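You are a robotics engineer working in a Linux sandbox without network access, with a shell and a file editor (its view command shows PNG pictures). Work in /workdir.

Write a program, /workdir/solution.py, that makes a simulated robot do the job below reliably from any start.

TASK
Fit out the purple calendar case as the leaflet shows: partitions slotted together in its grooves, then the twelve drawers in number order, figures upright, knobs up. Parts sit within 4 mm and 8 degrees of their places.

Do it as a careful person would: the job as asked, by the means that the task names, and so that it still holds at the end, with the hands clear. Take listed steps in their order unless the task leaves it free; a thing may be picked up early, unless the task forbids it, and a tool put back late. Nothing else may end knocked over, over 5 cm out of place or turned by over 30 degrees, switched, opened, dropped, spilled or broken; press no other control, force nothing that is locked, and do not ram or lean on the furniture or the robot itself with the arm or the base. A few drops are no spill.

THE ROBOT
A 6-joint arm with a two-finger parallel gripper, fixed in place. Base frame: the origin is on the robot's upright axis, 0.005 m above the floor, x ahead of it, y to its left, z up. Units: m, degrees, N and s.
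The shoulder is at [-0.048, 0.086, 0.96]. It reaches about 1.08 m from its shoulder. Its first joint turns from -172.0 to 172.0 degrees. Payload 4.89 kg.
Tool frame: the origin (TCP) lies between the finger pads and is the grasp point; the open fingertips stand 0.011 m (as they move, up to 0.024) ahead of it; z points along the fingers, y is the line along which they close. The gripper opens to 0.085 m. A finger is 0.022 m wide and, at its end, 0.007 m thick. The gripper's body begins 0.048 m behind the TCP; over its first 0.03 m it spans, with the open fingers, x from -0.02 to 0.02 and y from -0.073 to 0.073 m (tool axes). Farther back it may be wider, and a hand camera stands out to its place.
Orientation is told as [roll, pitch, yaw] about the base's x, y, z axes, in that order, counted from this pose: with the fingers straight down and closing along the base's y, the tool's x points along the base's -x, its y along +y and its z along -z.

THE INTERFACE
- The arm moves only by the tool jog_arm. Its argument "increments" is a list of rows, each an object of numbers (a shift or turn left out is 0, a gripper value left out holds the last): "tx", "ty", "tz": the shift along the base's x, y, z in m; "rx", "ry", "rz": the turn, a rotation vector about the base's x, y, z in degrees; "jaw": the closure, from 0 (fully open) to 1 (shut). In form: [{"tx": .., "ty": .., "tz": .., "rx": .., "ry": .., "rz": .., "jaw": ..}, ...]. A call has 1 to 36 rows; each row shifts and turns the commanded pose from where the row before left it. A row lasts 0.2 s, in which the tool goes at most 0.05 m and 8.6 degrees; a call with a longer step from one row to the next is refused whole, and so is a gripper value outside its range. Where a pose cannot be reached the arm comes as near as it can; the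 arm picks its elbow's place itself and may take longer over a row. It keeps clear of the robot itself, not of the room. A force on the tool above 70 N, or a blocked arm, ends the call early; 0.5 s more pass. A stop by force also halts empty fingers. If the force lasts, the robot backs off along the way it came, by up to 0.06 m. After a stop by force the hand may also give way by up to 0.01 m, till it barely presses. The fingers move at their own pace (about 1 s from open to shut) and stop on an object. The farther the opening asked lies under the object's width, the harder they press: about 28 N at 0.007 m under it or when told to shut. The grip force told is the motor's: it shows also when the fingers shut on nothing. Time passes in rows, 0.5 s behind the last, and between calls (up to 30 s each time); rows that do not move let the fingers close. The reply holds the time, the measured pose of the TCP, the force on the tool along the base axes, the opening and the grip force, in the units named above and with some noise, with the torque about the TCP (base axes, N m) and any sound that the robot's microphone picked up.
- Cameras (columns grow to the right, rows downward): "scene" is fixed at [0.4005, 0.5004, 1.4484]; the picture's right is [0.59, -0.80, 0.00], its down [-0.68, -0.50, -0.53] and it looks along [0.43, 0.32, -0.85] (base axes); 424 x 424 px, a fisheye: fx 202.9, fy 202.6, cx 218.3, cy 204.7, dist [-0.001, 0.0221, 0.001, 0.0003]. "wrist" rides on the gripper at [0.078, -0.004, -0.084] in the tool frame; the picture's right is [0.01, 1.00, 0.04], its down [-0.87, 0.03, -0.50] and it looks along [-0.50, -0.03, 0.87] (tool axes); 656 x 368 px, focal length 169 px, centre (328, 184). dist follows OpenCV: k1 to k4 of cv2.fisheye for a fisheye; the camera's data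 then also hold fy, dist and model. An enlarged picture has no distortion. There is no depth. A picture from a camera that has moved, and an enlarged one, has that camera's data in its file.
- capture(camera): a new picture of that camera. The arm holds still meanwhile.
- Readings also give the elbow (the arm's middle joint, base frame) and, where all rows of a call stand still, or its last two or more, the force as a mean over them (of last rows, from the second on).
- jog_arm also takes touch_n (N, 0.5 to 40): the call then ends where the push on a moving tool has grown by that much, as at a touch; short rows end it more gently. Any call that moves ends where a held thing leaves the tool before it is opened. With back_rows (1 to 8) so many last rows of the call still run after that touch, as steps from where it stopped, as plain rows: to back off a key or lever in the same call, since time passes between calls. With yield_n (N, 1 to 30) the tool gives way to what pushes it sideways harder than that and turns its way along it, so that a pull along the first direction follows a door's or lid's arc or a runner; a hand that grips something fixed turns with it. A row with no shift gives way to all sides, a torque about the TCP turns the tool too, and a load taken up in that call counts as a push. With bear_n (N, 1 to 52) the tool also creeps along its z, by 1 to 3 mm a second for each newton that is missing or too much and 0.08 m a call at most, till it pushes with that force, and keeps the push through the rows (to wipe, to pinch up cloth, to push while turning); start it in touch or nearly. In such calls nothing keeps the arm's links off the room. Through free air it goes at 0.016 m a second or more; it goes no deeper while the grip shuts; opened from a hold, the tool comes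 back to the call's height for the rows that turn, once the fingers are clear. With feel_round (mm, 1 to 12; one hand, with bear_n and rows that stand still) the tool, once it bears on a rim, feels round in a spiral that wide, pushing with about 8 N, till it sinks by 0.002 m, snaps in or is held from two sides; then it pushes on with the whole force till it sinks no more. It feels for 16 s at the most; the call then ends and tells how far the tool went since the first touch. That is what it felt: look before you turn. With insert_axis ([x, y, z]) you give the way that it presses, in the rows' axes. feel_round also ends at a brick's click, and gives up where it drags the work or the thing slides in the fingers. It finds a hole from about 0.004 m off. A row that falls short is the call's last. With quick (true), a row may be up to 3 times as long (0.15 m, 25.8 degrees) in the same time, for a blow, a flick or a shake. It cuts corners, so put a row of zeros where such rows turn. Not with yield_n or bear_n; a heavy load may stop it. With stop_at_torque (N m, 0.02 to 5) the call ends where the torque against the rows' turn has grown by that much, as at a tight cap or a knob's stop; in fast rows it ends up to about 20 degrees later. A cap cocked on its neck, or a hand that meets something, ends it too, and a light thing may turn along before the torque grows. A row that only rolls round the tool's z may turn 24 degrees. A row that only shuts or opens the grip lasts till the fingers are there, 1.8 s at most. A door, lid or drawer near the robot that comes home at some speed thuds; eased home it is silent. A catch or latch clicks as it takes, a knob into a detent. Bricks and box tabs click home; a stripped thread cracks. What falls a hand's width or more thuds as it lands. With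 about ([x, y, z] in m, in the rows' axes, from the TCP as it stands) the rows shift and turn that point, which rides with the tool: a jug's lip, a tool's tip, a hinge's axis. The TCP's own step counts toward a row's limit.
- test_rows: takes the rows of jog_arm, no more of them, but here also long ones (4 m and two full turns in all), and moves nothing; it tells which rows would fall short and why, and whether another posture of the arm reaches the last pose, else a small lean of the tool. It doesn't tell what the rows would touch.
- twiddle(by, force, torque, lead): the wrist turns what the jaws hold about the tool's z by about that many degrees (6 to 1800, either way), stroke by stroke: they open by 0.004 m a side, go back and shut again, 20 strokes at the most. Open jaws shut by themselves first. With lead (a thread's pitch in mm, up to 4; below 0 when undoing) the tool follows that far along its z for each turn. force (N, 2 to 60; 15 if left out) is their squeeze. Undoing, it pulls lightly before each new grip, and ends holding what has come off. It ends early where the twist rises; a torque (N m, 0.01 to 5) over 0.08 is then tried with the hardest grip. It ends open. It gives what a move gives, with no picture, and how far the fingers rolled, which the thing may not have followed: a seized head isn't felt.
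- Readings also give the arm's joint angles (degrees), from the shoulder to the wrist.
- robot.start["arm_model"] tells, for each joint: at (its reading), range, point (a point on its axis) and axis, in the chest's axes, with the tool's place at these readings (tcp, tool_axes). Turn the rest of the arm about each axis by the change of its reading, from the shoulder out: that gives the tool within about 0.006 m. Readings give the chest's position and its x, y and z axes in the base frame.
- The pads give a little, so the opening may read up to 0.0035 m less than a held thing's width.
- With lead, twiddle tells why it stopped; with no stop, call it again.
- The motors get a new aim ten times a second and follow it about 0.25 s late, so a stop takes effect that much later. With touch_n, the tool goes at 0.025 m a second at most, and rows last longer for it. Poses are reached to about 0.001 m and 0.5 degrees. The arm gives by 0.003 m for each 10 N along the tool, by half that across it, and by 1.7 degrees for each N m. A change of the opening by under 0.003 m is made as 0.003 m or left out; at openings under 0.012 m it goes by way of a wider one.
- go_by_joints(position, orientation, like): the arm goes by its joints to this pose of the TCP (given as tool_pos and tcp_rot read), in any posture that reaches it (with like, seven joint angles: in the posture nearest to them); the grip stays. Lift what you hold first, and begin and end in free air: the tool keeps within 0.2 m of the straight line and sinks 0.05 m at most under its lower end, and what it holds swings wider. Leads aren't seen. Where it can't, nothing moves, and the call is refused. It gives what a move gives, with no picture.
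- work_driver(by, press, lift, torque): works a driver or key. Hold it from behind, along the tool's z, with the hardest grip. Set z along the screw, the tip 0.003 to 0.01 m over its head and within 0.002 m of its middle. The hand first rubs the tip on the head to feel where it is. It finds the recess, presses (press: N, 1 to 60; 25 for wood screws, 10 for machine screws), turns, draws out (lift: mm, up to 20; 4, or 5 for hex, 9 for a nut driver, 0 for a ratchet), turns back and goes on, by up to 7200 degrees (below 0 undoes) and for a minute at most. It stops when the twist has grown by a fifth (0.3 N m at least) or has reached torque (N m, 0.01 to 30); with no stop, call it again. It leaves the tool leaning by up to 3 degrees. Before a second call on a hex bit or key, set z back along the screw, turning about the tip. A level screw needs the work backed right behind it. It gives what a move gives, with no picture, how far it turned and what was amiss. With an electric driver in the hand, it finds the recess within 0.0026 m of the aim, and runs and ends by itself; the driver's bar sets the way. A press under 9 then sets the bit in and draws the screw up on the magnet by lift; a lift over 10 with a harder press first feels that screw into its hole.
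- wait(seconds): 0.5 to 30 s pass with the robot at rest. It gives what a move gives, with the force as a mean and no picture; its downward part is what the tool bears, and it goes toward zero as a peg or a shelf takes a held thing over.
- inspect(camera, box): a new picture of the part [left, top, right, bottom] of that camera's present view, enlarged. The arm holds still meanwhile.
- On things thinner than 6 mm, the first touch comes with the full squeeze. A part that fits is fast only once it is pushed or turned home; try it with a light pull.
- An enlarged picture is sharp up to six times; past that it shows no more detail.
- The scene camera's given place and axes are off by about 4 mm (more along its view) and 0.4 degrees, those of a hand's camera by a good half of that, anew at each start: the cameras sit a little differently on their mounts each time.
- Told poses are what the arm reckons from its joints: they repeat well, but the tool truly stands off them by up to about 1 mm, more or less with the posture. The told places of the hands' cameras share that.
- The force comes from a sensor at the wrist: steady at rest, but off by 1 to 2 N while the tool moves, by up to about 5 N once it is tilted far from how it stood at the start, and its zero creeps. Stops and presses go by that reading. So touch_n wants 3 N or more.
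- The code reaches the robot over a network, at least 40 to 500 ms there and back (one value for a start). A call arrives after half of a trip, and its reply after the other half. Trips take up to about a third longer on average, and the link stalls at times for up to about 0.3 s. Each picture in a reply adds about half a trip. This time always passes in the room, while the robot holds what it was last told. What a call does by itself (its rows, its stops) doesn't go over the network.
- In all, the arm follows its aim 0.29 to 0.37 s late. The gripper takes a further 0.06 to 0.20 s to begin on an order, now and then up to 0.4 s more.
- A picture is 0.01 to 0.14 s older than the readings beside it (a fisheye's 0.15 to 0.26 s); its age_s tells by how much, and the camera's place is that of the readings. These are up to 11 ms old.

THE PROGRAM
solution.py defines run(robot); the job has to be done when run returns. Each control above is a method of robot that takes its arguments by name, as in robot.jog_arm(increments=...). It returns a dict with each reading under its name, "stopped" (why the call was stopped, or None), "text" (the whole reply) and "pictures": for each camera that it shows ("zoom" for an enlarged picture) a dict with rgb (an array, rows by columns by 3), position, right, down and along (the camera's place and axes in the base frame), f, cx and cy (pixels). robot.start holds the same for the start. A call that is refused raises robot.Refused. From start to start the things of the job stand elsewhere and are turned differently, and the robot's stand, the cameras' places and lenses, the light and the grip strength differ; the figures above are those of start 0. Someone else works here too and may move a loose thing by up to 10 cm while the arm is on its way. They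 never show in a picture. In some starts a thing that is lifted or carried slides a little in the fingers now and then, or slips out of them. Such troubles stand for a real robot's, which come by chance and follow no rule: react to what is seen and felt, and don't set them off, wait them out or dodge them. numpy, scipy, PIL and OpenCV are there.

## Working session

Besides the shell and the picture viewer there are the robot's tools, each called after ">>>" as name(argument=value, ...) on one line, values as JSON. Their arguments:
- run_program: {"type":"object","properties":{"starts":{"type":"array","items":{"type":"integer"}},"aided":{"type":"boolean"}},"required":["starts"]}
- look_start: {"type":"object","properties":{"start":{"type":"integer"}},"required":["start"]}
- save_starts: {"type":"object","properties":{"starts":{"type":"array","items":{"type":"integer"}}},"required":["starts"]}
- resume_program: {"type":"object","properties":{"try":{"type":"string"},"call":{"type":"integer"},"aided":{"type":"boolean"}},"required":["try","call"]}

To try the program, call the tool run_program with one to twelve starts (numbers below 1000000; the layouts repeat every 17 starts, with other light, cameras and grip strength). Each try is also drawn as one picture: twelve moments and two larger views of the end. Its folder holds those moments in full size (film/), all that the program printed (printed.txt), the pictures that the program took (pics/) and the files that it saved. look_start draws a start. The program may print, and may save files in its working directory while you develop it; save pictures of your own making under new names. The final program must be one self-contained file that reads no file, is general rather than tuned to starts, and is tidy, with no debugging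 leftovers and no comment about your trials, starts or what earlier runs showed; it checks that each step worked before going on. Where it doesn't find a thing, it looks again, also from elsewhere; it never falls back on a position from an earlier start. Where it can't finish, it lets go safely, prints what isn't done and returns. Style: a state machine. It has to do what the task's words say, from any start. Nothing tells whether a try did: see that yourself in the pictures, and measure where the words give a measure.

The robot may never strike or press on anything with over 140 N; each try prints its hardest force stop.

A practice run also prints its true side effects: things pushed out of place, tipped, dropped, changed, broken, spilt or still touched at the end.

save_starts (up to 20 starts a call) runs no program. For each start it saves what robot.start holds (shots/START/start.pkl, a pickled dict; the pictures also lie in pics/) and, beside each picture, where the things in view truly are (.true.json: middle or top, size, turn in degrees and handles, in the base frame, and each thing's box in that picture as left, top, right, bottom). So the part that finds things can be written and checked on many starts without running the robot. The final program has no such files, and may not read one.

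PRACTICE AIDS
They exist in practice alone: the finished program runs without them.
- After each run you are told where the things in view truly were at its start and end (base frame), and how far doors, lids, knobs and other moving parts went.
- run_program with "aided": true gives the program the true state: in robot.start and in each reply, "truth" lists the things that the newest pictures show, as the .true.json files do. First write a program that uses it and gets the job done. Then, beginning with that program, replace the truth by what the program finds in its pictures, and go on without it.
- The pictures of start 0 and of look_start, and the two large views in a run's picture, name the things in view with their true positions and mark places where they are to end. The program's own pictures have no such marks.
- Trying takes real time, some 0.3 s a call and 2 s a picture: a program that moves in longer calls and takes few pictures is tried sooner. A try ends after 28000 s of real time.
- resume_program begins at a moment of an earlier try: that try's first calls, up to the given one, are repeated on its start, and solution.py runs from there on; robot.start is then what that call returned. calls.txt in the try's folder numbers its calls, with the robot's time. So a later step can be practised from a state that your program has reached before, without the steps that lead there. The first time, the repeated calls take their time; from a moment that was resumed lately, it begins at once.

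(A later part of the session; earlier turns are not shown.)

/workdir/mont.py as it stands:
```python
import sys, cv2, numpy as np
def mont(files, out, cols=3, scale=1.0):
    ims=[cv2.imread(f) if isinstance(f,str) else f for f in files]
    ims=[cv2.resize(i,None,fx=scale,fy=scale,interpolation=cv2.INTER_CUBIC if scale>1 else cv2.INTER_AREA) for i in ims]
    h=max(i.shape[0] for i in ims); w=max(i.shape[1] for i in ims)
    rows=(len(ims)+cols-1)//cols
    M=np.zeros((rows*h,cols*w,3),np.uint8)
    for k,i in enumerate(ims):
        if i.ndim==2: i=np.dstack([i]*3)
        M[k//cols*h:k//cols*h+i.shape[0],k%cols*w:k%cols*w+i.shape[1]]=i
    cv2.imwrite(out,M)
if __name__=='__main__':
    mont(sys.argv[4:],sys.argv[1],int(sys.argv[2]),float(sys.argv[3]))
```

>>> run_program(starts=[102,105,107,108,109,110,112,113,115,118], aided=true)

```text
start 102: the program ran to its end; ended at 52 s after 29 calls; force stops 0; side effects: none; picture: runs/010_start102/film.png
truly, at the start (base frame, m): purple calendar case middle [0.697, 0.336, 0.76], turned -157.0 degrees; long partition middle [0.638, 0.575, 0.764], turned -70.0 degrees; long partition middle [0.682, 0.591, 0.764], turned -70.0 degrees; short partition middle [0.725, 0.607, 0.764], turned 110.0 degrees; short partition middle [0.769, 0.623, 0.764], turned 110.0 degrees; short partition middle [0.812, 0.639, 0.764], turned 110.0 degrees; day one drawer middle [0.679, -0.13, 0.765], turned -102.0 degrees; day two drawer middle [0.846, 0.05, 0.765], turned -139.0 degrees; day three drawer middle [0.826, -0.033, 0.765], turned -128.0 degrees; day four drawer middle [0.871, 0.233, 0.765], turned -90.0 degrees; day five drawer middle [0.803, 0.15, 0.765], turned -54.0 degrees; day six drawer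 middle [0.908, -0.067, 0.765], turned 170.0 degrees; day seven drawer middle [0.903, 0.16, 0.765], turned 178.0 degrees; day eight drawer middle [0.589, 0.083, 0.765], turned -1.0 degrees; day nine drawer middle [0.909, 0.32, 0.765], turned -104.0 degrees; day ten drawer middle [0.694, 0.175, 0.765], turned -64.0 degrees
truly, at the end (base frame, m): purple calendar case middle [0.697, 0.336, 0.76], turned -157.0 degrees; long partition middle [0.638, 0.575, 0.764], turned -70.0 degrees; long partition middle [0.682, 0.591, 0.764], turned -70.0 degrees; short partition middle [0.725, 0.607, 0.764], turned 110.0 degrees; short partition middle [0.769, 0.623, 0.764], turned 110.0 degrees; short partition middle [0.812, 0.639, 0.764], turned 110.0 degrees; day one drawer middle [0.679, -0.13, 0.765], turned -102.0 degrees; day two drawer middle [0.846, 0.05, 0.765], turned -139.0 degrees; day three drawer middle [0.826, -0.033, 0.765], turned -128.0 degrees; day four drawer middle [0.871, 0.233, 0.765], turned -90.0 degrees; day five drawer middle [0.803, 0.15, 0.765], turned -54.0 degrees; day six drawer middle [0.908, -0.067, 0.765], turned 170.0 degrees; day seven drawer middle [0.903, 0.16, 0.765], turned 178.0 degrees; day eight drawer middle [0.589, 0.083, 0.765], turned -1.0 degrees; day nine drawer middle [0.909, 0.32, 0.765], turned -104.0 degrees; day ten drawer middle [0.694, 0.175, 0.765], turned -64.0 degrees

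start 105: the program ran to its end; ended at 54 s after 29 calls; force stops 0; side effects: none; picture: runs/010_start105/film.png
truly, at the start (base frame, m): purple calendar case middle [0.689, 0.12, 0.754], turned -99.0 degrees; long partition middle [0.58, 0.491, 0.758], turned -121.0 degrees; long partition middle [0.618, 0.468, 0.758], turned -121.0 degrees; short partition middle [0.655, 0.445, 0.758], turned 59.0 degrees; short partition middle [0.693, 0.422, 0.758], turned 59.0 degrees; short partition middle [0.745, 0.377, 0.752], turned 60.0 degrees; day one drawer middle [0.502, -0.196, 0.759], turned -137.0 degrees; day two drawer middle [0.698, -0.04, 0.759], turned -53.0 degrees; day three drawer middle [0.738, -0.119, 0.759], turned -74.0 degrees; day four drawer middle [0.688, -0.325, 0.759], turned -134.0 degrees; day five drawer middle [0.835, -0.263, 0.759], turned 75.0 degrees; day six drawer middle [0.752, -0.263, 0.759], turned -3.0 degrees; day seven drawer middle [0.831, 0.202, 0.759], turned 112.0 degrees; day eight drawer middle [0.984, -0.126, 0.759], turned -177.0 degrees; day nine drawer middle [0.529, 0.209, 0.759], turned -72.0 degrees; day ten drawer middle [0.553, -0.027, 0.759], turned 145.0 degrees
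truly, at the end (base frame, m): purple calendar case middle [0.689, 0.12, 0.754], turned -99.0 degrees; long partition middle [0.58, 0.491, 0.758], turned -121.0 degrees; long partition middle [0.618, 0.468, 0.758], turned -121.0 degrees; short partition middle [0.655, 0.445, 0.758], turned 59.0 degrees; short partition middle [0.693, 0.422, 0.758], turned 59.0 degrees; short partition middle [0.745, 0.377, 0.752], turned 60.0 degrees; day one drawer middle [0.502, -0.196, 0.759], turned -137.0 degrees; day two drawer middle [0.698, -0.04, 0.759], turned -53.0 degrees; day three drawer middle [0.738, -0.119, 0.759], turned -74.0 degrees; day four drawer middle [0.688, -0.325, 0.759], turned -134.0 degrees; day five drawer middle [0.835, -0.263, 0.759], turned 75.0 degrees; day six drawer middle [0.752, -0.263, 0.759], turned -3.0 degrees; day seven drawer middle [0.831, 0.202, 0.759], turned 112.0 degrees; day eight drawer middle [0.984, -0.126, 0.759], turned -177.0 degrees; day nine drawer middle [0.529, 0.209, 0.759], turned -72.0 degrees; day ten drawer middle [0.553, -0.027, 0.759], turned 145.0 degrees

start 107: the program ran to its end; ended at 54 s after 29 calls; force stops 0; side effects: none; picture: runs/010_start107/film.png
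truly, at the start (base frame, m): purple calendar case middle [0.721, 0.321, 0.755], turned -89.0 degrees; long partition middle [0.582, 0.596, 0.759], turned -105.0 degrees; long partition middle [0.627, 0.585, 0.759], turned -105.0 degrees; short partition middle [0.671, 0.573, 0.759], turned 75.0 degrees; short partition middle [0.715, 0.561, 0.759], turned 75.0 degrees; short partition middle [0.759, 0.55, 0.759], turned 75.0 degrees; day one drawer middle [0.563, 0.141, 0.76], turned -27.0 degrees; day two drawer middle [0.911, 0.353, 0.76], turned 16.0 degrees; day three drawer middle [0.593, 0.224, 0.76], turned 104.0 degrees; day four drawer middle [1.023, 0.034, 0.76], turned -54.0 degrees; day five drawer middle [0.732, -0.031, 0.76], turned -35.0 degrees; day six drawer middle [0.946, -0.12, 0.76], turned -11.0 degrees; day seven drawer middle [0.783, 0.141, 0.76], turned -134.0 degrees; day eight drawer middle [0.66, 0.09, 0.76], turned 102.0 degrees; day nine drawer middle [0.802, -0.148, 0.76], turned 73.0 degrees; day ten drawer middle [0.895, 0.06, 0.76], turned -152.0 degrees
truly, at the end (base frame, m): purple calendar case middle [0.721, 0.321, 0.755], turned -89.0 degrees; long partition middle [0.582, 0.596, 0.759], turned -105.0 degrees; long partition middle [0.627, 0.585, 0.759], turned -105.0 degrees; short partition middle [0.671, 0.573, 0.759], turned 75.0 degrees; short partition middle [0.715, 0.561, 0.759], turned 75.0 degrees; short partition middle [0.759, 0.55, 0.759], turned 75.0 degrees; day one drawer middle [0.563, 0.141, 0.76], turned -27.0 degrees; day two drawer middle [0.911, 0.353, 0.76], turned 16.0 degrees; day three drawer middle [0.593, 0.224, 0.76], turned 104.0 degrees; day four drawer middle [1.023, 0.034, 0.76],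 turned -54.0 degrees; day five drawer middle [0.732, -0.031, 0.76], turned -35.0 degrees; day six drawer middle [0.946, -0.12, 0.76], turned -11.0 degrees; day seven drawer middle [0.783, 0.141, 0.76], turned -134.0 degrees; day eight drawer middle [0.66, 0.09, 0.76], turned 102.0 degrees; day nine drawer middle [0.802, -0.148, 0.76], turned 73.0 degrees; day ten drawer middle [0.895, 0.06, 0.76], turned -152.0 degrees

start 108: the program ran to its end; ended at 50 s after 29 calls; force stops 0; side effects: none; picture: runs/010_start108/film.png
truly, at the start (base frame, m): purple calendar case middle [0.603, 0.265, 0.77], turned -69.0 degrees; long partition middle [0.447, 0.551, 0.774], turned -104.0 degrees; long partition middle [0.494, 0.54, 0.774], turned -104.0 degrees; short partition middle [0.542, 0.528, 0.774], turned 76.0 degrees; short partition middle [0.589, 0.517, 0.774], turned 76.0 degrees; short partition middle [0.636, 0.505, 0.774], turned 76.0 degrees; day one drawer middle [0.501, -0.041, 0.775], turned -169.0 degrees; day two drawer middle [0.869, -0.013, 0.775], turned -35.0 degrees; day three drawer middle [0.524, -0.153, 0.775], turned 170.0 degrees; day four drawer middle [0.644, -0.038, 0.775], turned 9.0 degrees; day five drawer middle [0.779, 0.372, 0.775], turned 177.0 degrees; day six drawer middle [0.774, -0.103, 0.775], turned 31.0 degrees; day seven drawer middle [0.488, 0.1, 0.775], turned 108.0 degrees; day eight drawer middle [0.663, -0.2, 0.775], turned -131.0 degrees; day nine drawer middle [0.789, 0.08, 0.775], turned 75.0 degrees; day ten drawer middle [0.473, 0.225, 0.775], turned 27.0 degrees
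truly, at the end (base frame, m): purple calendar case middle [0.603, 0.265, 0.77], turned -69.0 degrees; long partition middle [0.447, 0.551, 0.774], turned -104.0 degrees; long partition middle [0.494, 0.54, 0.774], turned -104.0 degrees; short partition middle [0.542, 0.528, 0.774], turned 76.0 degrees; short partition middle [0.589, 0.517, 0.774], turned 76.0 degrees; short partition middle [0.636, 0.505, 0.774], turned 76.0 degrees; day one drawer middle [0.501, -0.041, 0.775], turned -169.0 degrees; day two drawer middle [0.869, -0.013, 0.775], turned -35.0 degrees; day three drawer middle [0.524, -0.153, 0.775], turned 170.0 degrees; day four drawer middle [0.644, -0.038, 0.775], turned 9.0 degrees; day five drawer middle [0.779, 0.372, 0.775], turned 177.0 degrees; day six drawer middle [0.774, -0.103, 0.775], turned 31.0 degrees; day seven drawer middle [0.488, 0.1, 0.775], turned 108.0 degrees; day eight drawer middle [0.663, -0.2, 0.775], turned -131.0 degrees; day nine drawer middle [0.789, 0.08, 0.775], turned 75.0 degrees; day ten drawer middle [0.473, 0.225, 0.775], turned 27.0 degrees

start 109: the program ran to its end; ended at 51 s after 29 calls; force stops 0; side effects: none; picture: runs/010_start109/film.png
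truly, at the start (base frame, m): purple calendar case middle [0.744, 0.237, 0.768], turned -98.0 degrees; long partition middle [0.708, 0.518, 0.771], turned -97.0 degrees; long partition middle [0.747, 0.496, 0.771], turned -97.0 degrees; short partition middle [0.79, 0.495, 0.771], turned 83.0 degrees; short partition middle [0.833, 0.49, 0.771], turned 83.0 degrees; short partition middle [0.875, 0.485, 0.771], turned 83.0 degrees; day one drawer middle [0.924, 0.319, 0.772], turned -9.0 degrees; day two drawer middle [0.933, 0.058, 0.772], turned 175.0 degrees; day three drawer middle [0.707, 0.024, 0.772], turned 48.0 degrees; day four drawer middle [0.63, -0.055, 0.772], turned -56.0 degrees; day five drawer middle [0.84, -0.101, 0.772], turned -156.0 degrees; day six drawer middle [0.707, -0.26, 0.772], turned -136.0 degrees; day seven drawer middle [0.578, 0.258, 0.772], turned 179.0 degrees; day eight drawer middle [0.879, 0.168, 0.772], turned 60.0 degrees; day nine drawer middle [0.85, 0.055, 0.772], turned -137.0 degrees; day ten drawer middle [0.977, -0.072, 0.772], turned 179.0 degrees
truly, at the end (base frame, m): purple calendar case middle [0.744, 0.237, 0.768], turned -98.0 degrees; long partition middle [0.708, 0.518, 0.771], turned -97.0 degrees; long partition middle [0.747, 0.496, 0.771], turned -97.0 degrees; short partition middle [0.79, 0.495, 0.771], turned 83.0 degrees; short partition middle [0.833, 0.49, 0.771], turned 83.0 degrees; short partition middle [0.875, 0.485, 0.771], turned 83.0 degrees; day one drawer middle [0.924, 0.319, 0.772], turned -9.0 degrees; day two drawer middle [0.933, 0.058, 0.772], turned 175.0 degrees; day three drawer middle [0.707, 0.024, 0.772], turned 48.0 degrees; day four drawer middle [0.63, -0.055,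 0.772], turned -56.0 degrees; day five drawer middle [0.84, -0.101, 0.772], turned -156.0 degrees; day seven drawer middle [0.578, 0.258, 0.772], turned 179.0 degrees; day eight drawer middle [0.879, 0.168, 0.772], turned 60.0 degrees; day nine drawer middle [0.85, 0.055, 0.772], turned -137.0 degrees; day ten drawer middle [0.977, -0.072, 0.772], turned 179.0 degrees; day eleven drawer middle [0.845, -0.029, 0.772], turned 167.0 degrees

start 110: the program ran to its end; ended at 59 s after 29 calls; force stops 0; side effects: none; picture: runs/010_start110/film.png
truly, at the start (base frame, m): purple calendar case middle [0.753, 0.232, 0.756], turned -171.0 degrees; long partition middle [0.624, 0.47, 0.76], turned -113.0 degrees; long partition middle [0.655, 0.432, 0.76], turned -113.0 degrees; short partition middle [0.704, 0.436, 0.76], turned 67.0 degrees; short partition middle [0.744, 0.42, 0.76], turned 67.0 degrees; short partition middle [0.783, 0.403, 0.76], turned 67.0 degrees; day one drawer middle [0.812, 0.058, 0.761], turned 52.0 degrees; day two drawer middle [0.534, -0.1, 0.761], turned 173.0 degrees; day three drawer middle [0.785, -0.138, 0.761], turned 53.0 degrees; day four drawer middle [0.833, -0.009, 0.761], turned 102.0 degrees; day five drawer middle [0.731, 0.029, 0.761], turned -93.0 degrees; day six drawer middle [0.734, -0.081, 0.761], turned -140.0 degrees; day seven drawer middle [0.62, -0.084, 0.761], turned 113.0 degrees; day eight drawer middle [0.606, 0.013, 0.761], turned -90.0 degrees; day nine drawer middle [0.521, 0.121, 0.761], turned 93.0 degrees; day ten drawer middle [0.659, -0.179, 0.761], turned 36.0 degrees
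truly, at the end (base frame, m): purple calendar case middle [0.753, 0.232, 0.756], turned -171.0 degrees; long partition middle [0.624, 0.47, 0.76], turned -113.0 degrees; long partition middle [0.655, 0.432, 0.76], turned -113.0 degrees; short partition middle [0.704, 0.436, 0.76], turned 67.0 degrees; short partition middle [0.744, 0.42, 0.76], turned 67.0 degrees; short partition middle [0.783, 0.403, 0.76], turned 67.0 degrees; day one drawer middle [0.812, 0.058, 0.761], turned 52.0 degrees; day two drawer middle [0.534, -0.1, 0.761], turned 173.0 degrees; day three drawer middle [0.785, -0.138, 0.761], turned 53.0 degrees; day four drawer middle [0.833, -0.009, 0.761], turned 102.0 degrees; day five drawer middle [0.731, 0.029, 0.761], turned -93.0 degrees; day six drawer middle [0.734, -0.081, 0.761], turned -140.0 degrees; day seven drawer middle [0.62, -0.084, 0.761], turned 113.0 degrees; day eight drawer middle [0.606, 0.013, 0.761], turned -90.0 degrees; day nine drawer middle [0.521, 0.121, 0.761], turned 93.0 degrees; day ten drawer middle [0.659, -0.179, 0.761], turned 36.0 degrees

start 112: the program ran to its end; ended at 52 s after 29 calls; force stops 0; side effects: none; picture: runs/010_start112/film.png
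truly, at the start (base frame, m): purple calendar case middle [0.693, 0.275, 0.772], turned 118.0 degrees; long partition middle [0.574, 0.602, 0.776], turned -109.0 degrees; long partition middle [0.615, 0.587, 0.776], turned -109.0 degrees; short partition middle [0.656, 0.572, 0.776], turned 71.0 degrees; short partition middle [0.698, 0.558, 0.776], turned 71.0 degrees; short partition middle [0.739, 0.543, 0.776], turned 71.0 degrees; day one drawer middle [0.749, 0.104, 0.777], turned -158.0 degrees; day two drawer middle [0.773, -0.074, 0.777], turned 77.0 degrees; day three drawer middle [0.991, -0.043, 0.777], turned 58.0 degrees; day four drawer middle [0.876, 0.284, 0.777], turned -118.0 degrees; day five drawer middle [0.914, 0.071, 0.777], turned 25.0 degrees; day six drawer middle [0.844, 0.182, 0.777], turned 92.0 degrees; day seven drawer middle [0.849, -0.012, 0.777], turned 91.0 degrees; day eight drawer middle [0.687, 0.02, 0.777], turned 69.0 degrees; day nine drawer middle [0.671, -0.086, 0.777], turned 179.0 degrees; day ten drawer middle [0.76, -0.151, 0.777], turned 47.0 degrees
truly, at the end (base frame, m): purple calendar case middle [0.693, 0.275, 0.772], turned 118.0 degrees; long partition middle [0.574, 0.602, 0.776], turned -109.0 degrees; long partition middle [0.615, 0.587, 0.776], turned -109.0 degrees; short partition middle [0.656, 0.572, 0.776], turned 71.0 degrees; short partition middle [0.698, 0.558, 0.776], turned 71.0 degrees; short partition middle [0.739, 0.543, 0.776], turned 71.0 degrees; day one drawer middle [0.749, 0.104, 0.777], turned -158.0 degrees; day two drawer middle [0.773, -0.074, 0.777], turned 77.0 degrees; day three drawer middle [0.991, -0.043, 0.777], turned 58.0 degrees; day four drawer middle [0.876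, 0.284, 0.777], turned -118.0 degrees; day five drawer middle [0.914, 0.071, 0.777], turned 25.0 degrees; day six drawer middle [0.844, 0.182, 0.777], turned 92.0 degrees; day seven drawer middle [0.849, -0.012, 0.777], turned 91.0 degrees; day eight drawer middle [0.687, 0.02, 0.777], turned 69.0 degrees; day nine drawer middle [0.671, -0.086, 0.777], turned 179.0 degrees; day ten drawer middle [0.76, -0.151, 0.777], turned 47.0 degrees

start 113: the program ran to its end; ended at 54 s after 29 calls; force stops 0; side effects: none; picture: runs/010_start113/film.png
truly, at the start (base frame, m): purple calendar case middle [0.73, 0.297, 0.771], turned -85.0 degrees; long partition middle [0.712, 0.529, 0.774], turned -68.0 degrees; long partition middle [0.757, 0.541, 0.774], turned -67.0 degrees; short partition middle [0.796, 0.564, 0.774], turned 112.0 degrees; short partition middle [0.837, 0.581, 0.774], turned 112.0 degrees; short partition middle [0.879, 0.598, 0.774], turned 112.0 degrees; day one drawer middle [0.983, 0.005, 0.776], turned 39.0 degrees; day two drawer middle [0.866, 0.062, 0.776], turned -1.0 degrees; day three drawer middle [0.759, 0.093, 0.776], turned 95.0 degrees; day four drawer middle [0.855, -0.128, 0.776], turned -68.0 degrees; day five drawer middle [0.768, 0.028, 0.776], turned -94.0 degrees; day six drawer middle [0.691, -0.101, 0.776], turned 162.0 degrees; day seven drawer middle [0.668, 0.001, 0.776], turned 95.0 degrees; day eight drawer middle [0.648, 0.104, 0.776], turned 135.0 degrees; day nine drawer middle [0.594, 0.011, 0.776], turned -151.0 degrees; day ten drawer middle [0.888, 0.185, 0.776], turned -55.0 degrees
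truly, at the end (base frame, m): purple calendar case middle [0.73, 0.297, 0.771], turned -85.0 degrees; long partition middle [0.712, 0.529, 0.774], turned -68.0 degrees; long partition middle [0.757, 0.541, 0.774], turned -67.0 degrees; short partition middle [0.796, 0.564, 0.774], turned 112.0 degrees; short partition middle [0.837, 0.581, 0.774], turned 112.0 degrees; short partition middle [0.879, 0.598, 0.774], turned 112.0 degrees; day one drawer middle [0.983, 0.005, 0.776], turned 39.0 degrees; day two drawer middle [0.866, 0.062, 0.776], turned -1.0 degrees; day three drawer middle [0.759, 0.093, 0.776], turned 95.0 degrees; day four drawer middle [0.855, -0.128, 0.776], turned -68.0 degrees; day five drawer middle [0.768, 0.028, 0.776], turned -94.0 degrees; day six drawer middle [0.691, -0.101, 0.776], turned 162.0 degrees; day seven drawer middle [0.668, 0.001, 0.776], turned 95.0 degrees; day eight drawer middle [0.648, 0.104, 0.776], turned 135.0 degrees; day nine drawer middle [0.594, 0.011, 0.776], turned -151.0 degrees; day ten drawer middle [0.888, 0.185, 0.776], turned -55.0 degrees

start 115: the program ran to its end; ended at 52 s after 29 calls; force stops 0; side effects: none; picture: runs/010_start115/film.png
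truly, at the start (base frame, m): purple calendar case middle [0.722, 0.314, 0.772], turned -81.0 degrees; long partition middle [0.596, 0.611, 0.776], turned -89.0 degrees; long partition middle [0.641, 0.612, 0.776], turned -89.0 degrees; short partition middle [0.686, 0.613, 0.776], turned 91.0 degrees; short partition middle [0.73, 0.614, 0.776], turned 91.0 degrees; short partition middle [0.775, 0.615, 0.776], turned -89.0 degrees; day one drawer middle [0.658, 0.007, 0.777], turned 66.0 degrees; day two drawer middle [0.59, 0.312, 0.777], turned -179.0 degrees; day three drawer middle [0.838, -0.052, 0.777], turned 126.0 degrees; day four drawer middle [0.565, -0.143, 0.777], turned 89.0 degrees; day five drawer middle [0.926, 0.116, 0.777], turned -114.0 degrees; day six drawer middle [0.827, 0.056, 0.777], turned -136.0 degrees; day seven drawer middle [0.587, 0.06, 0.777], turned -30.0 degrees; day eight drawer middle [0.803, 0.131, 0.777], turned -35.0 degrees; day nine drawer middle [0.715, 0.142, 0.777], turned -115.0 degrees; day ten drawer middle [0.949, -0.047, 0.777], turned -1.0 degrees
truly, at the end (base frame, m): purple calendar case middle [0.722, 0.314, 0.772], turned -81.0 degrees; long partition middle [0.596, 0.611, 0.776], turned -89.0 degrees; long partition middle [0.641, 0.612, 0.776], turned -89.0 degrees; short partition middle [0.686, 0.613, 0.776], turned 91.0 degrees; short partition middle [0.73, 0.614, 0.776], turned 91.0 degrees; short partition middle [0.775, 0.615, 0.776], turned -89.0 degrees; day one drawer middle [0.658, 0.007, 0.777], turned 66.0 degrees; day two drawer middle [0.59, 0.312, 0.777], turned -179.0 degrees; day three drawer middle [0.838, -0.052, 0.777], turned 126.0 degrees; day four drawer middle [0.565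, -0.143, 0.777], turned 89.0 degrees; day five drawer middle [0.926, 0.116, 0.777], turned -114.0 degrees; day six drawer middle [0.827, 0.056, 0.777], turned -136.0 degrees; day seven drawer middle [0.587, 0.06, 0.777], turned -30.0 degrees; day eight drawer middle [0.803, 0.131, 0.777], turned -35.0 degrees; day nine drawer middle [0.715, 0.142, 0.777], turned -115.0 degrees; day ten drawer middle [0.949, -0.047, 0.777], turned -1.0 degrees

start 118: the program ran to its end; ended at 65 s after 29 calls; force stops 0; side effects: none; picture: runs/010_start118/film.png
truly, at the start (base frame, m): purple calendar case middle [0.735, 0.316, 0.763], turned -77.0 degrees; long partition middle [0.695, 0.599, 0.766], turned -88.0 degrees; long partition middle [0.74, 0.601, 0.766], turned -88.0 degrees; short partition middle [0.785, 0.603, 0.766], turned 92.0 degrees; short partition middle [0.831, 0.604, 0.766], turned 92.0 degrees; short partition middle [0.876, 0.606, 0.766], turned 92.0 degrees; day one drawer middle [0.712, -0.08, 0.768], turned 29.0 degrees; day two drawer middle [0.755, 0.069, 0.768], turned -101.0 degrees; day three drawer middle [0.928, -0.081, 0.768], turned 95.0 degrees; day four drawer middle [0.6, 0.063, 0.768], turned 56.0 degrees; day five drawer middle [0.599, 0.155, 0.768], turned -55.0 degrees; day six drawer middle [0.627, -0.139, 0.768], turned 108.0 degrees; day seven drawer middle [0.889, 0.147, 0.768], turned 179.0 degrees; day eight drawer middle [0.874, 0.399, 0.768], turned -125.0 degrees; day nine drawer middle [0.876, 0.071, 0.768], turned 132.0 degrees; day ten drawer middle [0.699, 0.142, 0.768], turned -82.0 degrees
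truly, at the end (base frame, m): purple calendar case middle [0.735, 0.316, 0.763], turned -77.0 degrees; long partition middle [0.695, 0.599, 0.766], turned -88.0 degrees; long partition middle [0.74, 0.601, 0.766], turned -88.0 degrees; short partition middle [0.785, 0.603, 0.766], turned 92.0 degrees; short partition middle [0.831, 0.604, 0.766], turned 92.0 degrees; short partition middle [0.876, 0.606, 0.766], turned 92.0 degrees; day one drawer middle [0.712, -0.08, 0.768], turned 29.0 degrees; day two drawer middle [0.755, 0.069, 0.768], turned -101.0 degrees; day three drawer middle [0.928, -0.081, 0.768], turned 95.0 degrees; day four drawer middle [0.6, 0.063, 0.768], turned 56.0 degrees; day five drawer middle [0.599, 0.155, 0.768], turned -55.0 degrees; day six drawer middle [0.627, -0.139, 0.768], turned 108.0 degrees; day seven drawer middle [0.889, 0.147, 0.768], turned 179.0 degrees; day eight drawer middle [0.874, 0.399, 0.768], turned -125.0 degrees; day nine drawer middle [0.876, 0.071, 0.768], turned 132.0 degrees; day ten drawer middle [0.699, 0.142, 0.768], turned -82.0 degrees
```

```bash
cd /workdir && python3 - <<'EOF'
import glob
from mont import mont
fs=[]
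R=sorted(glob.glob('runs/010_*'))
fs+=sorted(glob.glob(R[0]+'/pics/*zoom.png'))[:6]
for r in R:
    z=sorted(glob.glob(r+'/pics/*zoom.png')); fs+=[z[4],z[2],z[11]]
mont(fs,'pics/m.png',6,.5)
EOF
```

```text
(no output)
```

View /workdir/pics/m.png

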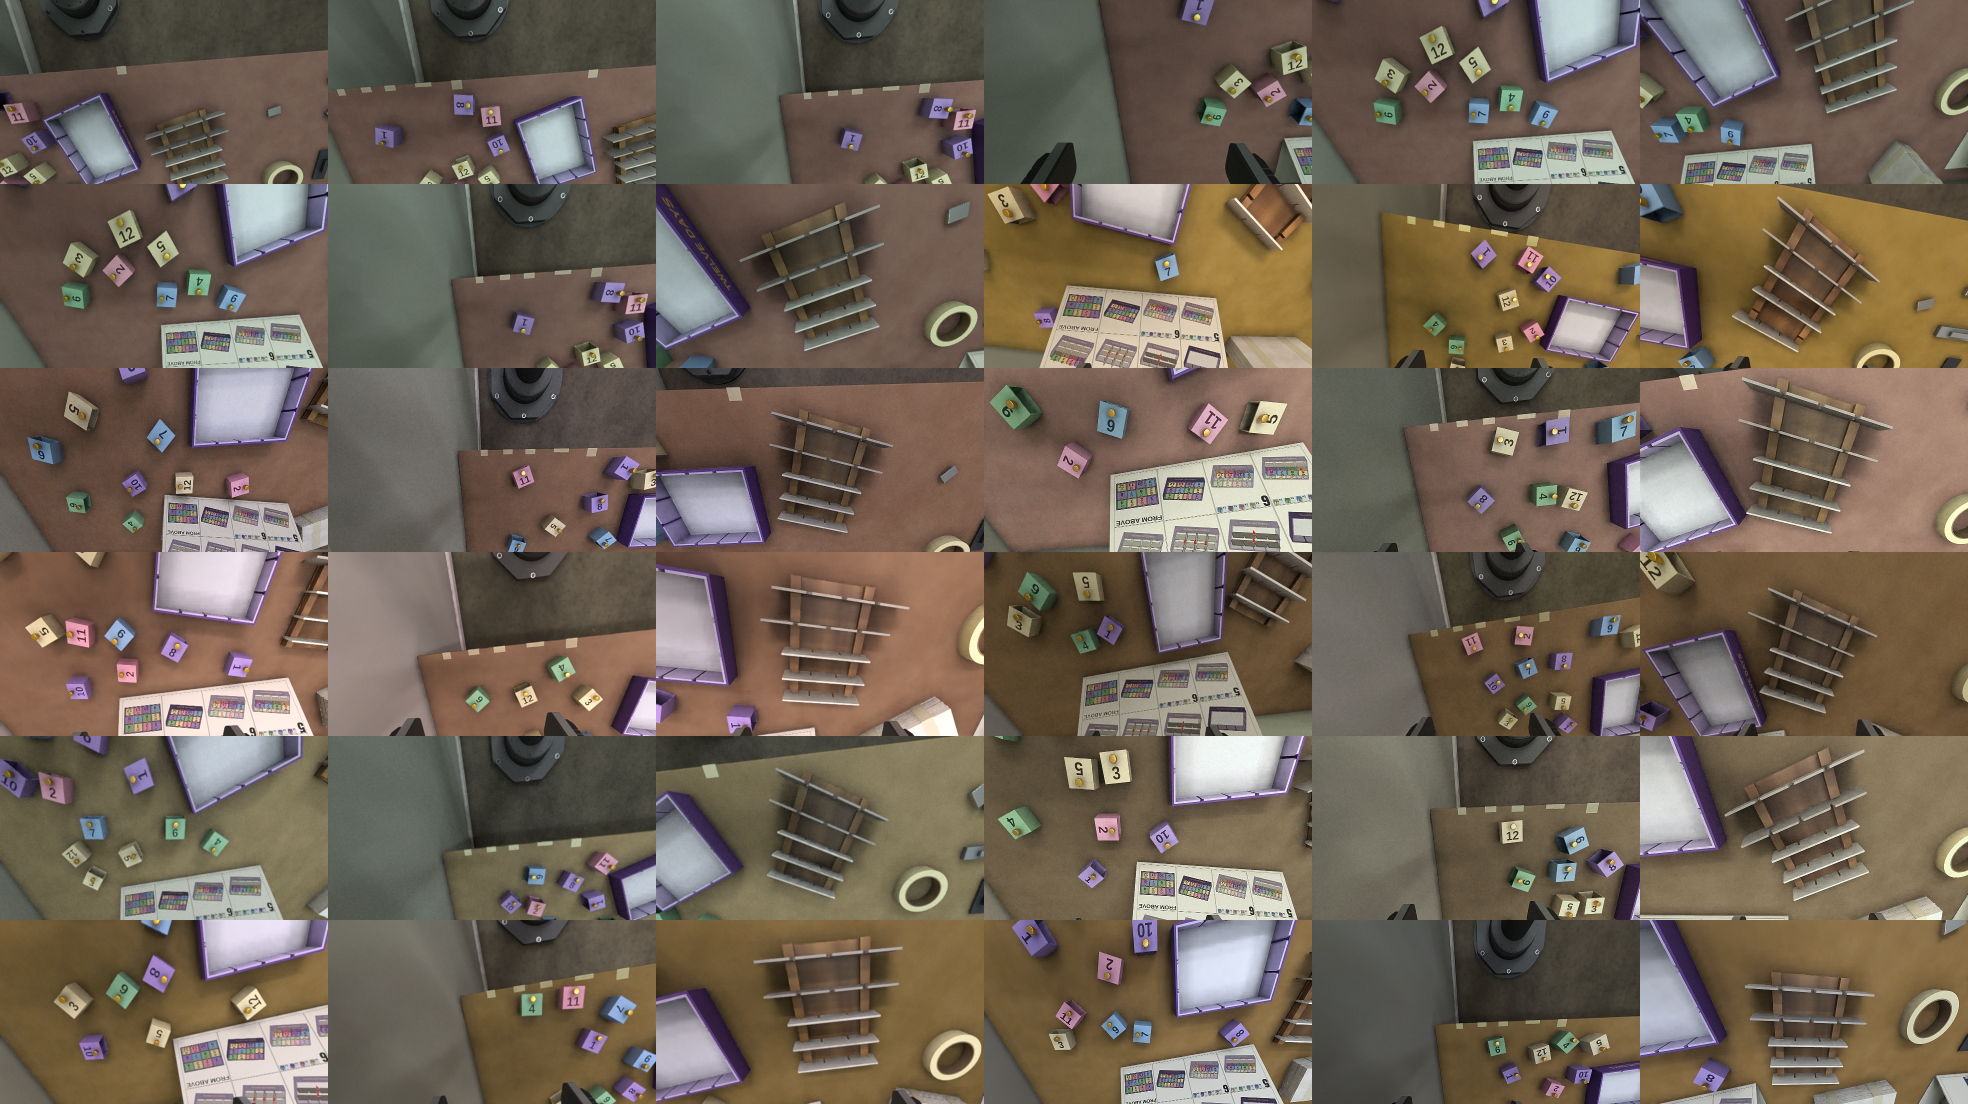

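```bash
cd /workdir && ls -la src dev runs && cat src/10_head.py src/20_arm.py
```

```text
dev:
total 84
drwxr-xr-x 3 agent agent  4096 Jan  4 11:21 .
drwxr-xr-x 8 agent agent  4096 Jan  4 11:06 ..
drwxr-xr-x 2 agent agent  4096 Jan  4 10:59 __pycache__
-rw-r--r-- 1 agent agent  2626 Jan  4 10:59 base.py
-rw-r--r-- 1 agent agent   503 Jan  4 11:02 cal15.pkl
-rw-r--r-- 1 agent agent   503 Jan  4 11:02 cal2.pkl
-rw-r--r-- 1 agent agent   503 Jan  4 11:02 cal6.pkl
-rw-r--r-- 1 agent agent  7519 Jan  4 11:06 exp1.py
-rw-r--r-- 1 agent agent  1533 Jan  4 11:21 exp2.py
-rw-r--r-- 1 agent agent  4438 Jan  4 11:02 meas.py
-rw-r--r-- 1 agent agent  3661 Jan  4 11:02 meas2.py
-rw-r--r-- 1 agent agent   998 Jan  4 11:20 odd.py
-rw-r--r-- 1 agent agent 21122 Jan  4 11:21 sol.py
-rw-r--r-- 1 agent agent   741 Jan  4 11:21 spy.py

runs:
total 112
drwxr-xr-x 28 agent agent 4096 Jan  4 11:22 .
drwxr-xr-x  8 agent agent 4096 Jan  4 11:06 ..
drwxr-xr-x  3 agent agent 4096 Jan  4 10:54 002_start0
drwxr-xr-x  4 agent agent 4096 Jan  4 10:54 003_start2
drwxr-xr-x  4 agent agent 4096 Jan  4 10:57 005_start2
drwxr-xr-x  4 agent agent 4096 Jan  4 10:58 006_start2
drwxr-xr-x  4 agent agent 4096 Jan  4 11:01 007_start15
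drwxr-xr-x  4 agent agent 4096 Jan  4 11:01 007_start2
drwxr-xr-x  4 agent agent 4096 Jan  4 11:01 007_start6
drwxr-xr-x  4 agent agent 4096 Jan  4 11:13 008_start2
drwxr-xr-x  4 agent agent 4096 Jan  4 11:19 009_start1
drwxr-xr-x  4 agent agent 4096 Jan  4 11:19 009_start10
drwxr-xr-x  4 agent agent 4096 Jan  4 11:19 009_start12
drwxr-xr-x  4 agent agent 4096 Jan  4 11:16 009_start16
drwxr-xr-x  4 agent agent 4096 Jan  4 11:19 009_start3
drwxr-xr-x  4 agent agent 4096 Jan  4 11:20 009_start4
drwxr-xr-x  4 agent agent 4096 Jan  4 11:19 009_start5
drwxr-xr-x  4 agent agent 4096 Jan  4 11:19 009_start7
drwxr-xr-x  4 agent agent 4096 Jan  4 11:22 010_start102
drwxr-xr-x  4 agent agent 4096 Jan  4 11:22 010_start105
drwxr-xr-x  4 agent agent 4096 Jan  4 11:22 010_start107
drwxr-xr-x  4 agent agent 4096 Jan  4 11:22 010_start108
drwxr-xr-x  4 agent agent 4096 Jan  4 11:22 010_start109
drwxr-xr-x  4 agent agent 4096 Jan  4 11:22 010_start110
drwxr-xr-x  4 agent agent 4096 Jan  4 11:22 010_start112
drwxr-xr-x  4 agent agent 4096 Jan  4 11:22 010_start113
drwxr-xr-x  4 agent agent 4096 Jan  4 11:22 010_start115
drwxr-xr-x  4 agent agent 4096 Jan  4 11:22 010_start118

src:
total 40
drwxr-xr-x 2 agent agent 4096 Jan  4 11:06 .
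drwxr-xr-x 8 agent agent 4096 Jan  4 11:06 ..
-rw-r--r-- 1 agent agent 2753 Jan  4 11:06 10_head.py
-rw-r--r-- 1 agent agent 4352 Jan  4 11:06 20_arm.py
-rw-r--r-- 1 agent agent 5688 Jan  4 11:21 30_eye.py
-rw-r--r-- 1 agent agent 8323 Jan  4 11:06 40_fit.py
"""Fits out the calendar case: two long partitions, three short ones, then drawers 1 to 12."""
from collections import namedtuple
from itertools import product

import cv2
import numpy as np
from scipy import ndimage, optimize
from scipy.spatial.transform import Rotation

# The kit's proportions, in units of a fiftieth of the cell pitch. The unit's length is measured.
PITCH = 50.0
CASE_HALF = np.array([105.3, 80.3])
CASE_WALL = 3.75
CASE_LINER = 3.05
CASE_HEIGHT = 47.0
DEPTH = 42.7
BOARD = 3.0
LONG, SHORT = 201.8, 151.7
DRAWER = 44.75
KNOB_AT, KNOB_RADIUS, KNOB_HEIGHT = 12.0, 6.0, 14.2
RACK_BASE = 5.8

# The hand, in metres.
FULL_GAP = 0.085
TIP = 0.024
DOWN = np.diag([-1.0, 1.0, -1.0])
UP = np.array([0.0, 0.0, 1.0])


# ---------------------------------------------------------------- frames

def frame(position=(0, 0, 0), axes=None):
    T = np.eye(4)
    T[:3, 3] = position
    if axes is not None:
        T[:3, :3] = axes
    return T


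def turn(axes, degrees):
    return Rotation.from_euler(axes, degrees, degrees=True).as_matrix()


def spin(vector):
    """Rotation matrix of a rotation vector in degrees."""
    return cv2.Rodrigues(np.radians(np.asarray(vector, float)))[0]


def spin_of(axes):
    return Rotation.from_matrix(axes).as_rotvec(degrees=True)


def nudge(x):
    return frame(x[:3], spin(x[3:6]))


def inverse(T):
    return np.linalg.inv(T)


def apply(T, points):
    return np.asarray(points, float) @ T[:3, :3].T + T[:3, 3]


def raised(T, height):
    return frame(UP * height) @ T


def at_height(T, z):
    return raised(T, z - T[2, 3])


def heading(T):
    return np.degrees(np.arctan2(T[1, 0], T[0, 0]))


def lean(T):
    """Angle between a frame's z and the vertical."""
    return np.degrees(np.arccos(np.clip(T[2, 2], -1, 1)))


def flat(x, y, z, yaw):
    return frame((x, y, z), turn("z", yaw))


def wrap(degrees, period=360.0):
    return (degrees + period / 2) % period - period / 2


def unit_vector(v):
    return v / (np.linalg.norm(v, axis=-1, keepdims=True) + 1e-12)


def apart(A, B):
    """Distance and angle between two frames."""
    return np.linalg.norm(A[:3, 3] - B[:3, 3]), np.linalg.norm(spin_of(A[:3, :3] @ B[:3, :3].T))


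def hand_axes(yaw, tilt=(0.0, 0.0)):
    """The tool's axes: fingers down, turned by yaw, then tilted by a level rotation vector."""
    return spin([tilt[0], tilt[1], 0]) @ turn("z", yaw) @ DOWN


def yaw_and_tilt(axes):
    pivot = np.cross(-UP, axes[:, 2])
    tilt = unit_vector(pivot) * np.degrees(np.arctan2(np.linalg.norm(pivot), -axes[2, 2]))
    return heading(spin(-tilt) @ axes @ DOWN), tilt[:2]


def box_corners(low, high):
    return np.array(list(product(*zip(low, high))), float)


class Trouble(Exception):
    """A step didn't work out."""
# ---------------------------------------------------------------- the arm

class Arm:
    """Moves the tool to poses, and knows which poses can be reached."""

    def __init__(self, robot):
        self.robot = robot
        self.reading = robot.start
        self.aim = self.pose
        model = robot.start["arm_model"]
        point, across = np.array(model["point"]), np.array(model["axis"][1])

        def in_plane(v):
            return np.linalg.norm(v - across * (v @ across))

        self.pivot = point[0] + robot.start["chest position"]
        self.span = in_plane(point[3] - point[1]) + in_plane(point[4] - point[3])
        self.side_step = (point[5] - point[0]) @ across
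        self.wrist_link = abs((point[6] - point[5]) @ model["axis"][5])
        self.hand_link = abs((model["tcp"] - point[5]) @ model["axis"][6])

    @property
    def pose(self):
        return frame(self.reading["tool_pos"], turn("xyz", self.reading["tcp_rot"]) @ DOWN)

    @property
    def gap(self):
        return self.reading["finger_gap"]

    @property
    def force(self):
        return np.array(self.reading["contact_force"])

    def posture(self, T):
        """For a tool pose: the length that the arm has to spare, its first and its last joint."""
        wrist = T[:3, 3] - self.hand_link * T[:3, 2] - self.pivot
        radius = max(np.hypot(wrist[0], wrist[1]), 0.2)
        first = np.arctan2(wrist[1], wrist[0]) - np.arcsin(self.side_step / radius)
        across = np.array([-np.sin(first), np.cos(first), 0])
        inward = np.cross(across, T[:3, 2])
        stretch = np.linalg.norm(wrist + self.wrist_link * unit_vector(inward) - self.side_step * across)
        last = np.arctan2(np.cross(inward, T[:3, 0]) @ T[:3, 2], inward @ T[:3, 0])
        cramped = radius < 0.3 or stretch < 0.22 or np.linalg.norm(inward) < 0.35
        return -1.0 if cramped else self.span - stretch, np.degrees(first), np.degrees(last)

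    def reaches(self, *poses, spare=0.006):
        return all(s >= spare and abs(last) < 166 for s, _, last in map(self.posture, poses))

    def way(self, start, goal, step):
        """Poses from start to goal, eased at both ends, turning the way that the last joint allows."""
        ends = []
        for T in (start, goal):
            yaw, tilt = yaw_and_tilt(T[:3, :3])
            _, first, last = self.posture(T)
            ends.append(np.r_[T[:3, 3], first - last + wrap(yaw - first + last), tilt])
        change = ends[1] - ends[0]
        steps = max(np.linalg.norm(change[:3]) / step, (abs(change[3]) + np.linalg.norm(change[4:])) / 8.0)
        pace = np.ones(1) if steps < 0.4 else np.r_[0.35, 0.7, np.ones(max(0, int(steps - 1.1))), 0.7, 0.35]
        values = ends[0] + np.outer(np.cumsum(pace) / pace.sum(), change)
        return [frame(v[:3], hand_axes(v[3], v[4:])) for v in values]

    def jog(self, rows, **options):
        self.reading = self.robot.jog_arm(increments=rows, **options)
        return self.reading["stopped"]

    def move(self, *goals, step=0.04, rest=1, **options):
        """Goes through the goals in turn. Returns why it stopped short, or None."""
        poses = [self.aim]
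        for goal in goals:
            poses += self.way(poses[-1], goal, step)
        rows = []
        for a, b in zip(poses, poses[1:] + [poses[-1]] * rest):
            values = np.r_[b[:3, 3] - a[:3, 3], spin_of(b[:3, :3] @ a[:3, :3].T)]
            rows.append(dict(zip(("tx", "ty", "tz", "rx", "ry", "rz"), values.tolist())))
        for first in range(0, len(rows), 36):
            stopped = self.jog(rows[first:first + 36], **options)
            if stopped:
                self.aim = self.pose
                return stopped
        self.aim = poses[-1]
        return None

    def settle(self, goal, within=0.0004, tries=4):
        """Moves to the goal and takes up the joints' play, till the pose that is read agrees with it."""
        self.move(goal)
        for _ in range(tries):
            error = goal[:3, 3] - self.pose[:3, 3]
            if np.linalg.norm(error[:2]) < within:
                break
            self.move(frame(0.7 * error) @ self.aim)

    def set_gap(self, gap):
        self.jog([{"jaw": float(np.clip(1 - gap / FULL_GAP, 0, 1))}])

    def rest(self, seconds=0.5):
        self.reading = self.robot.wait(seconds=seconds)
        return self.force
```

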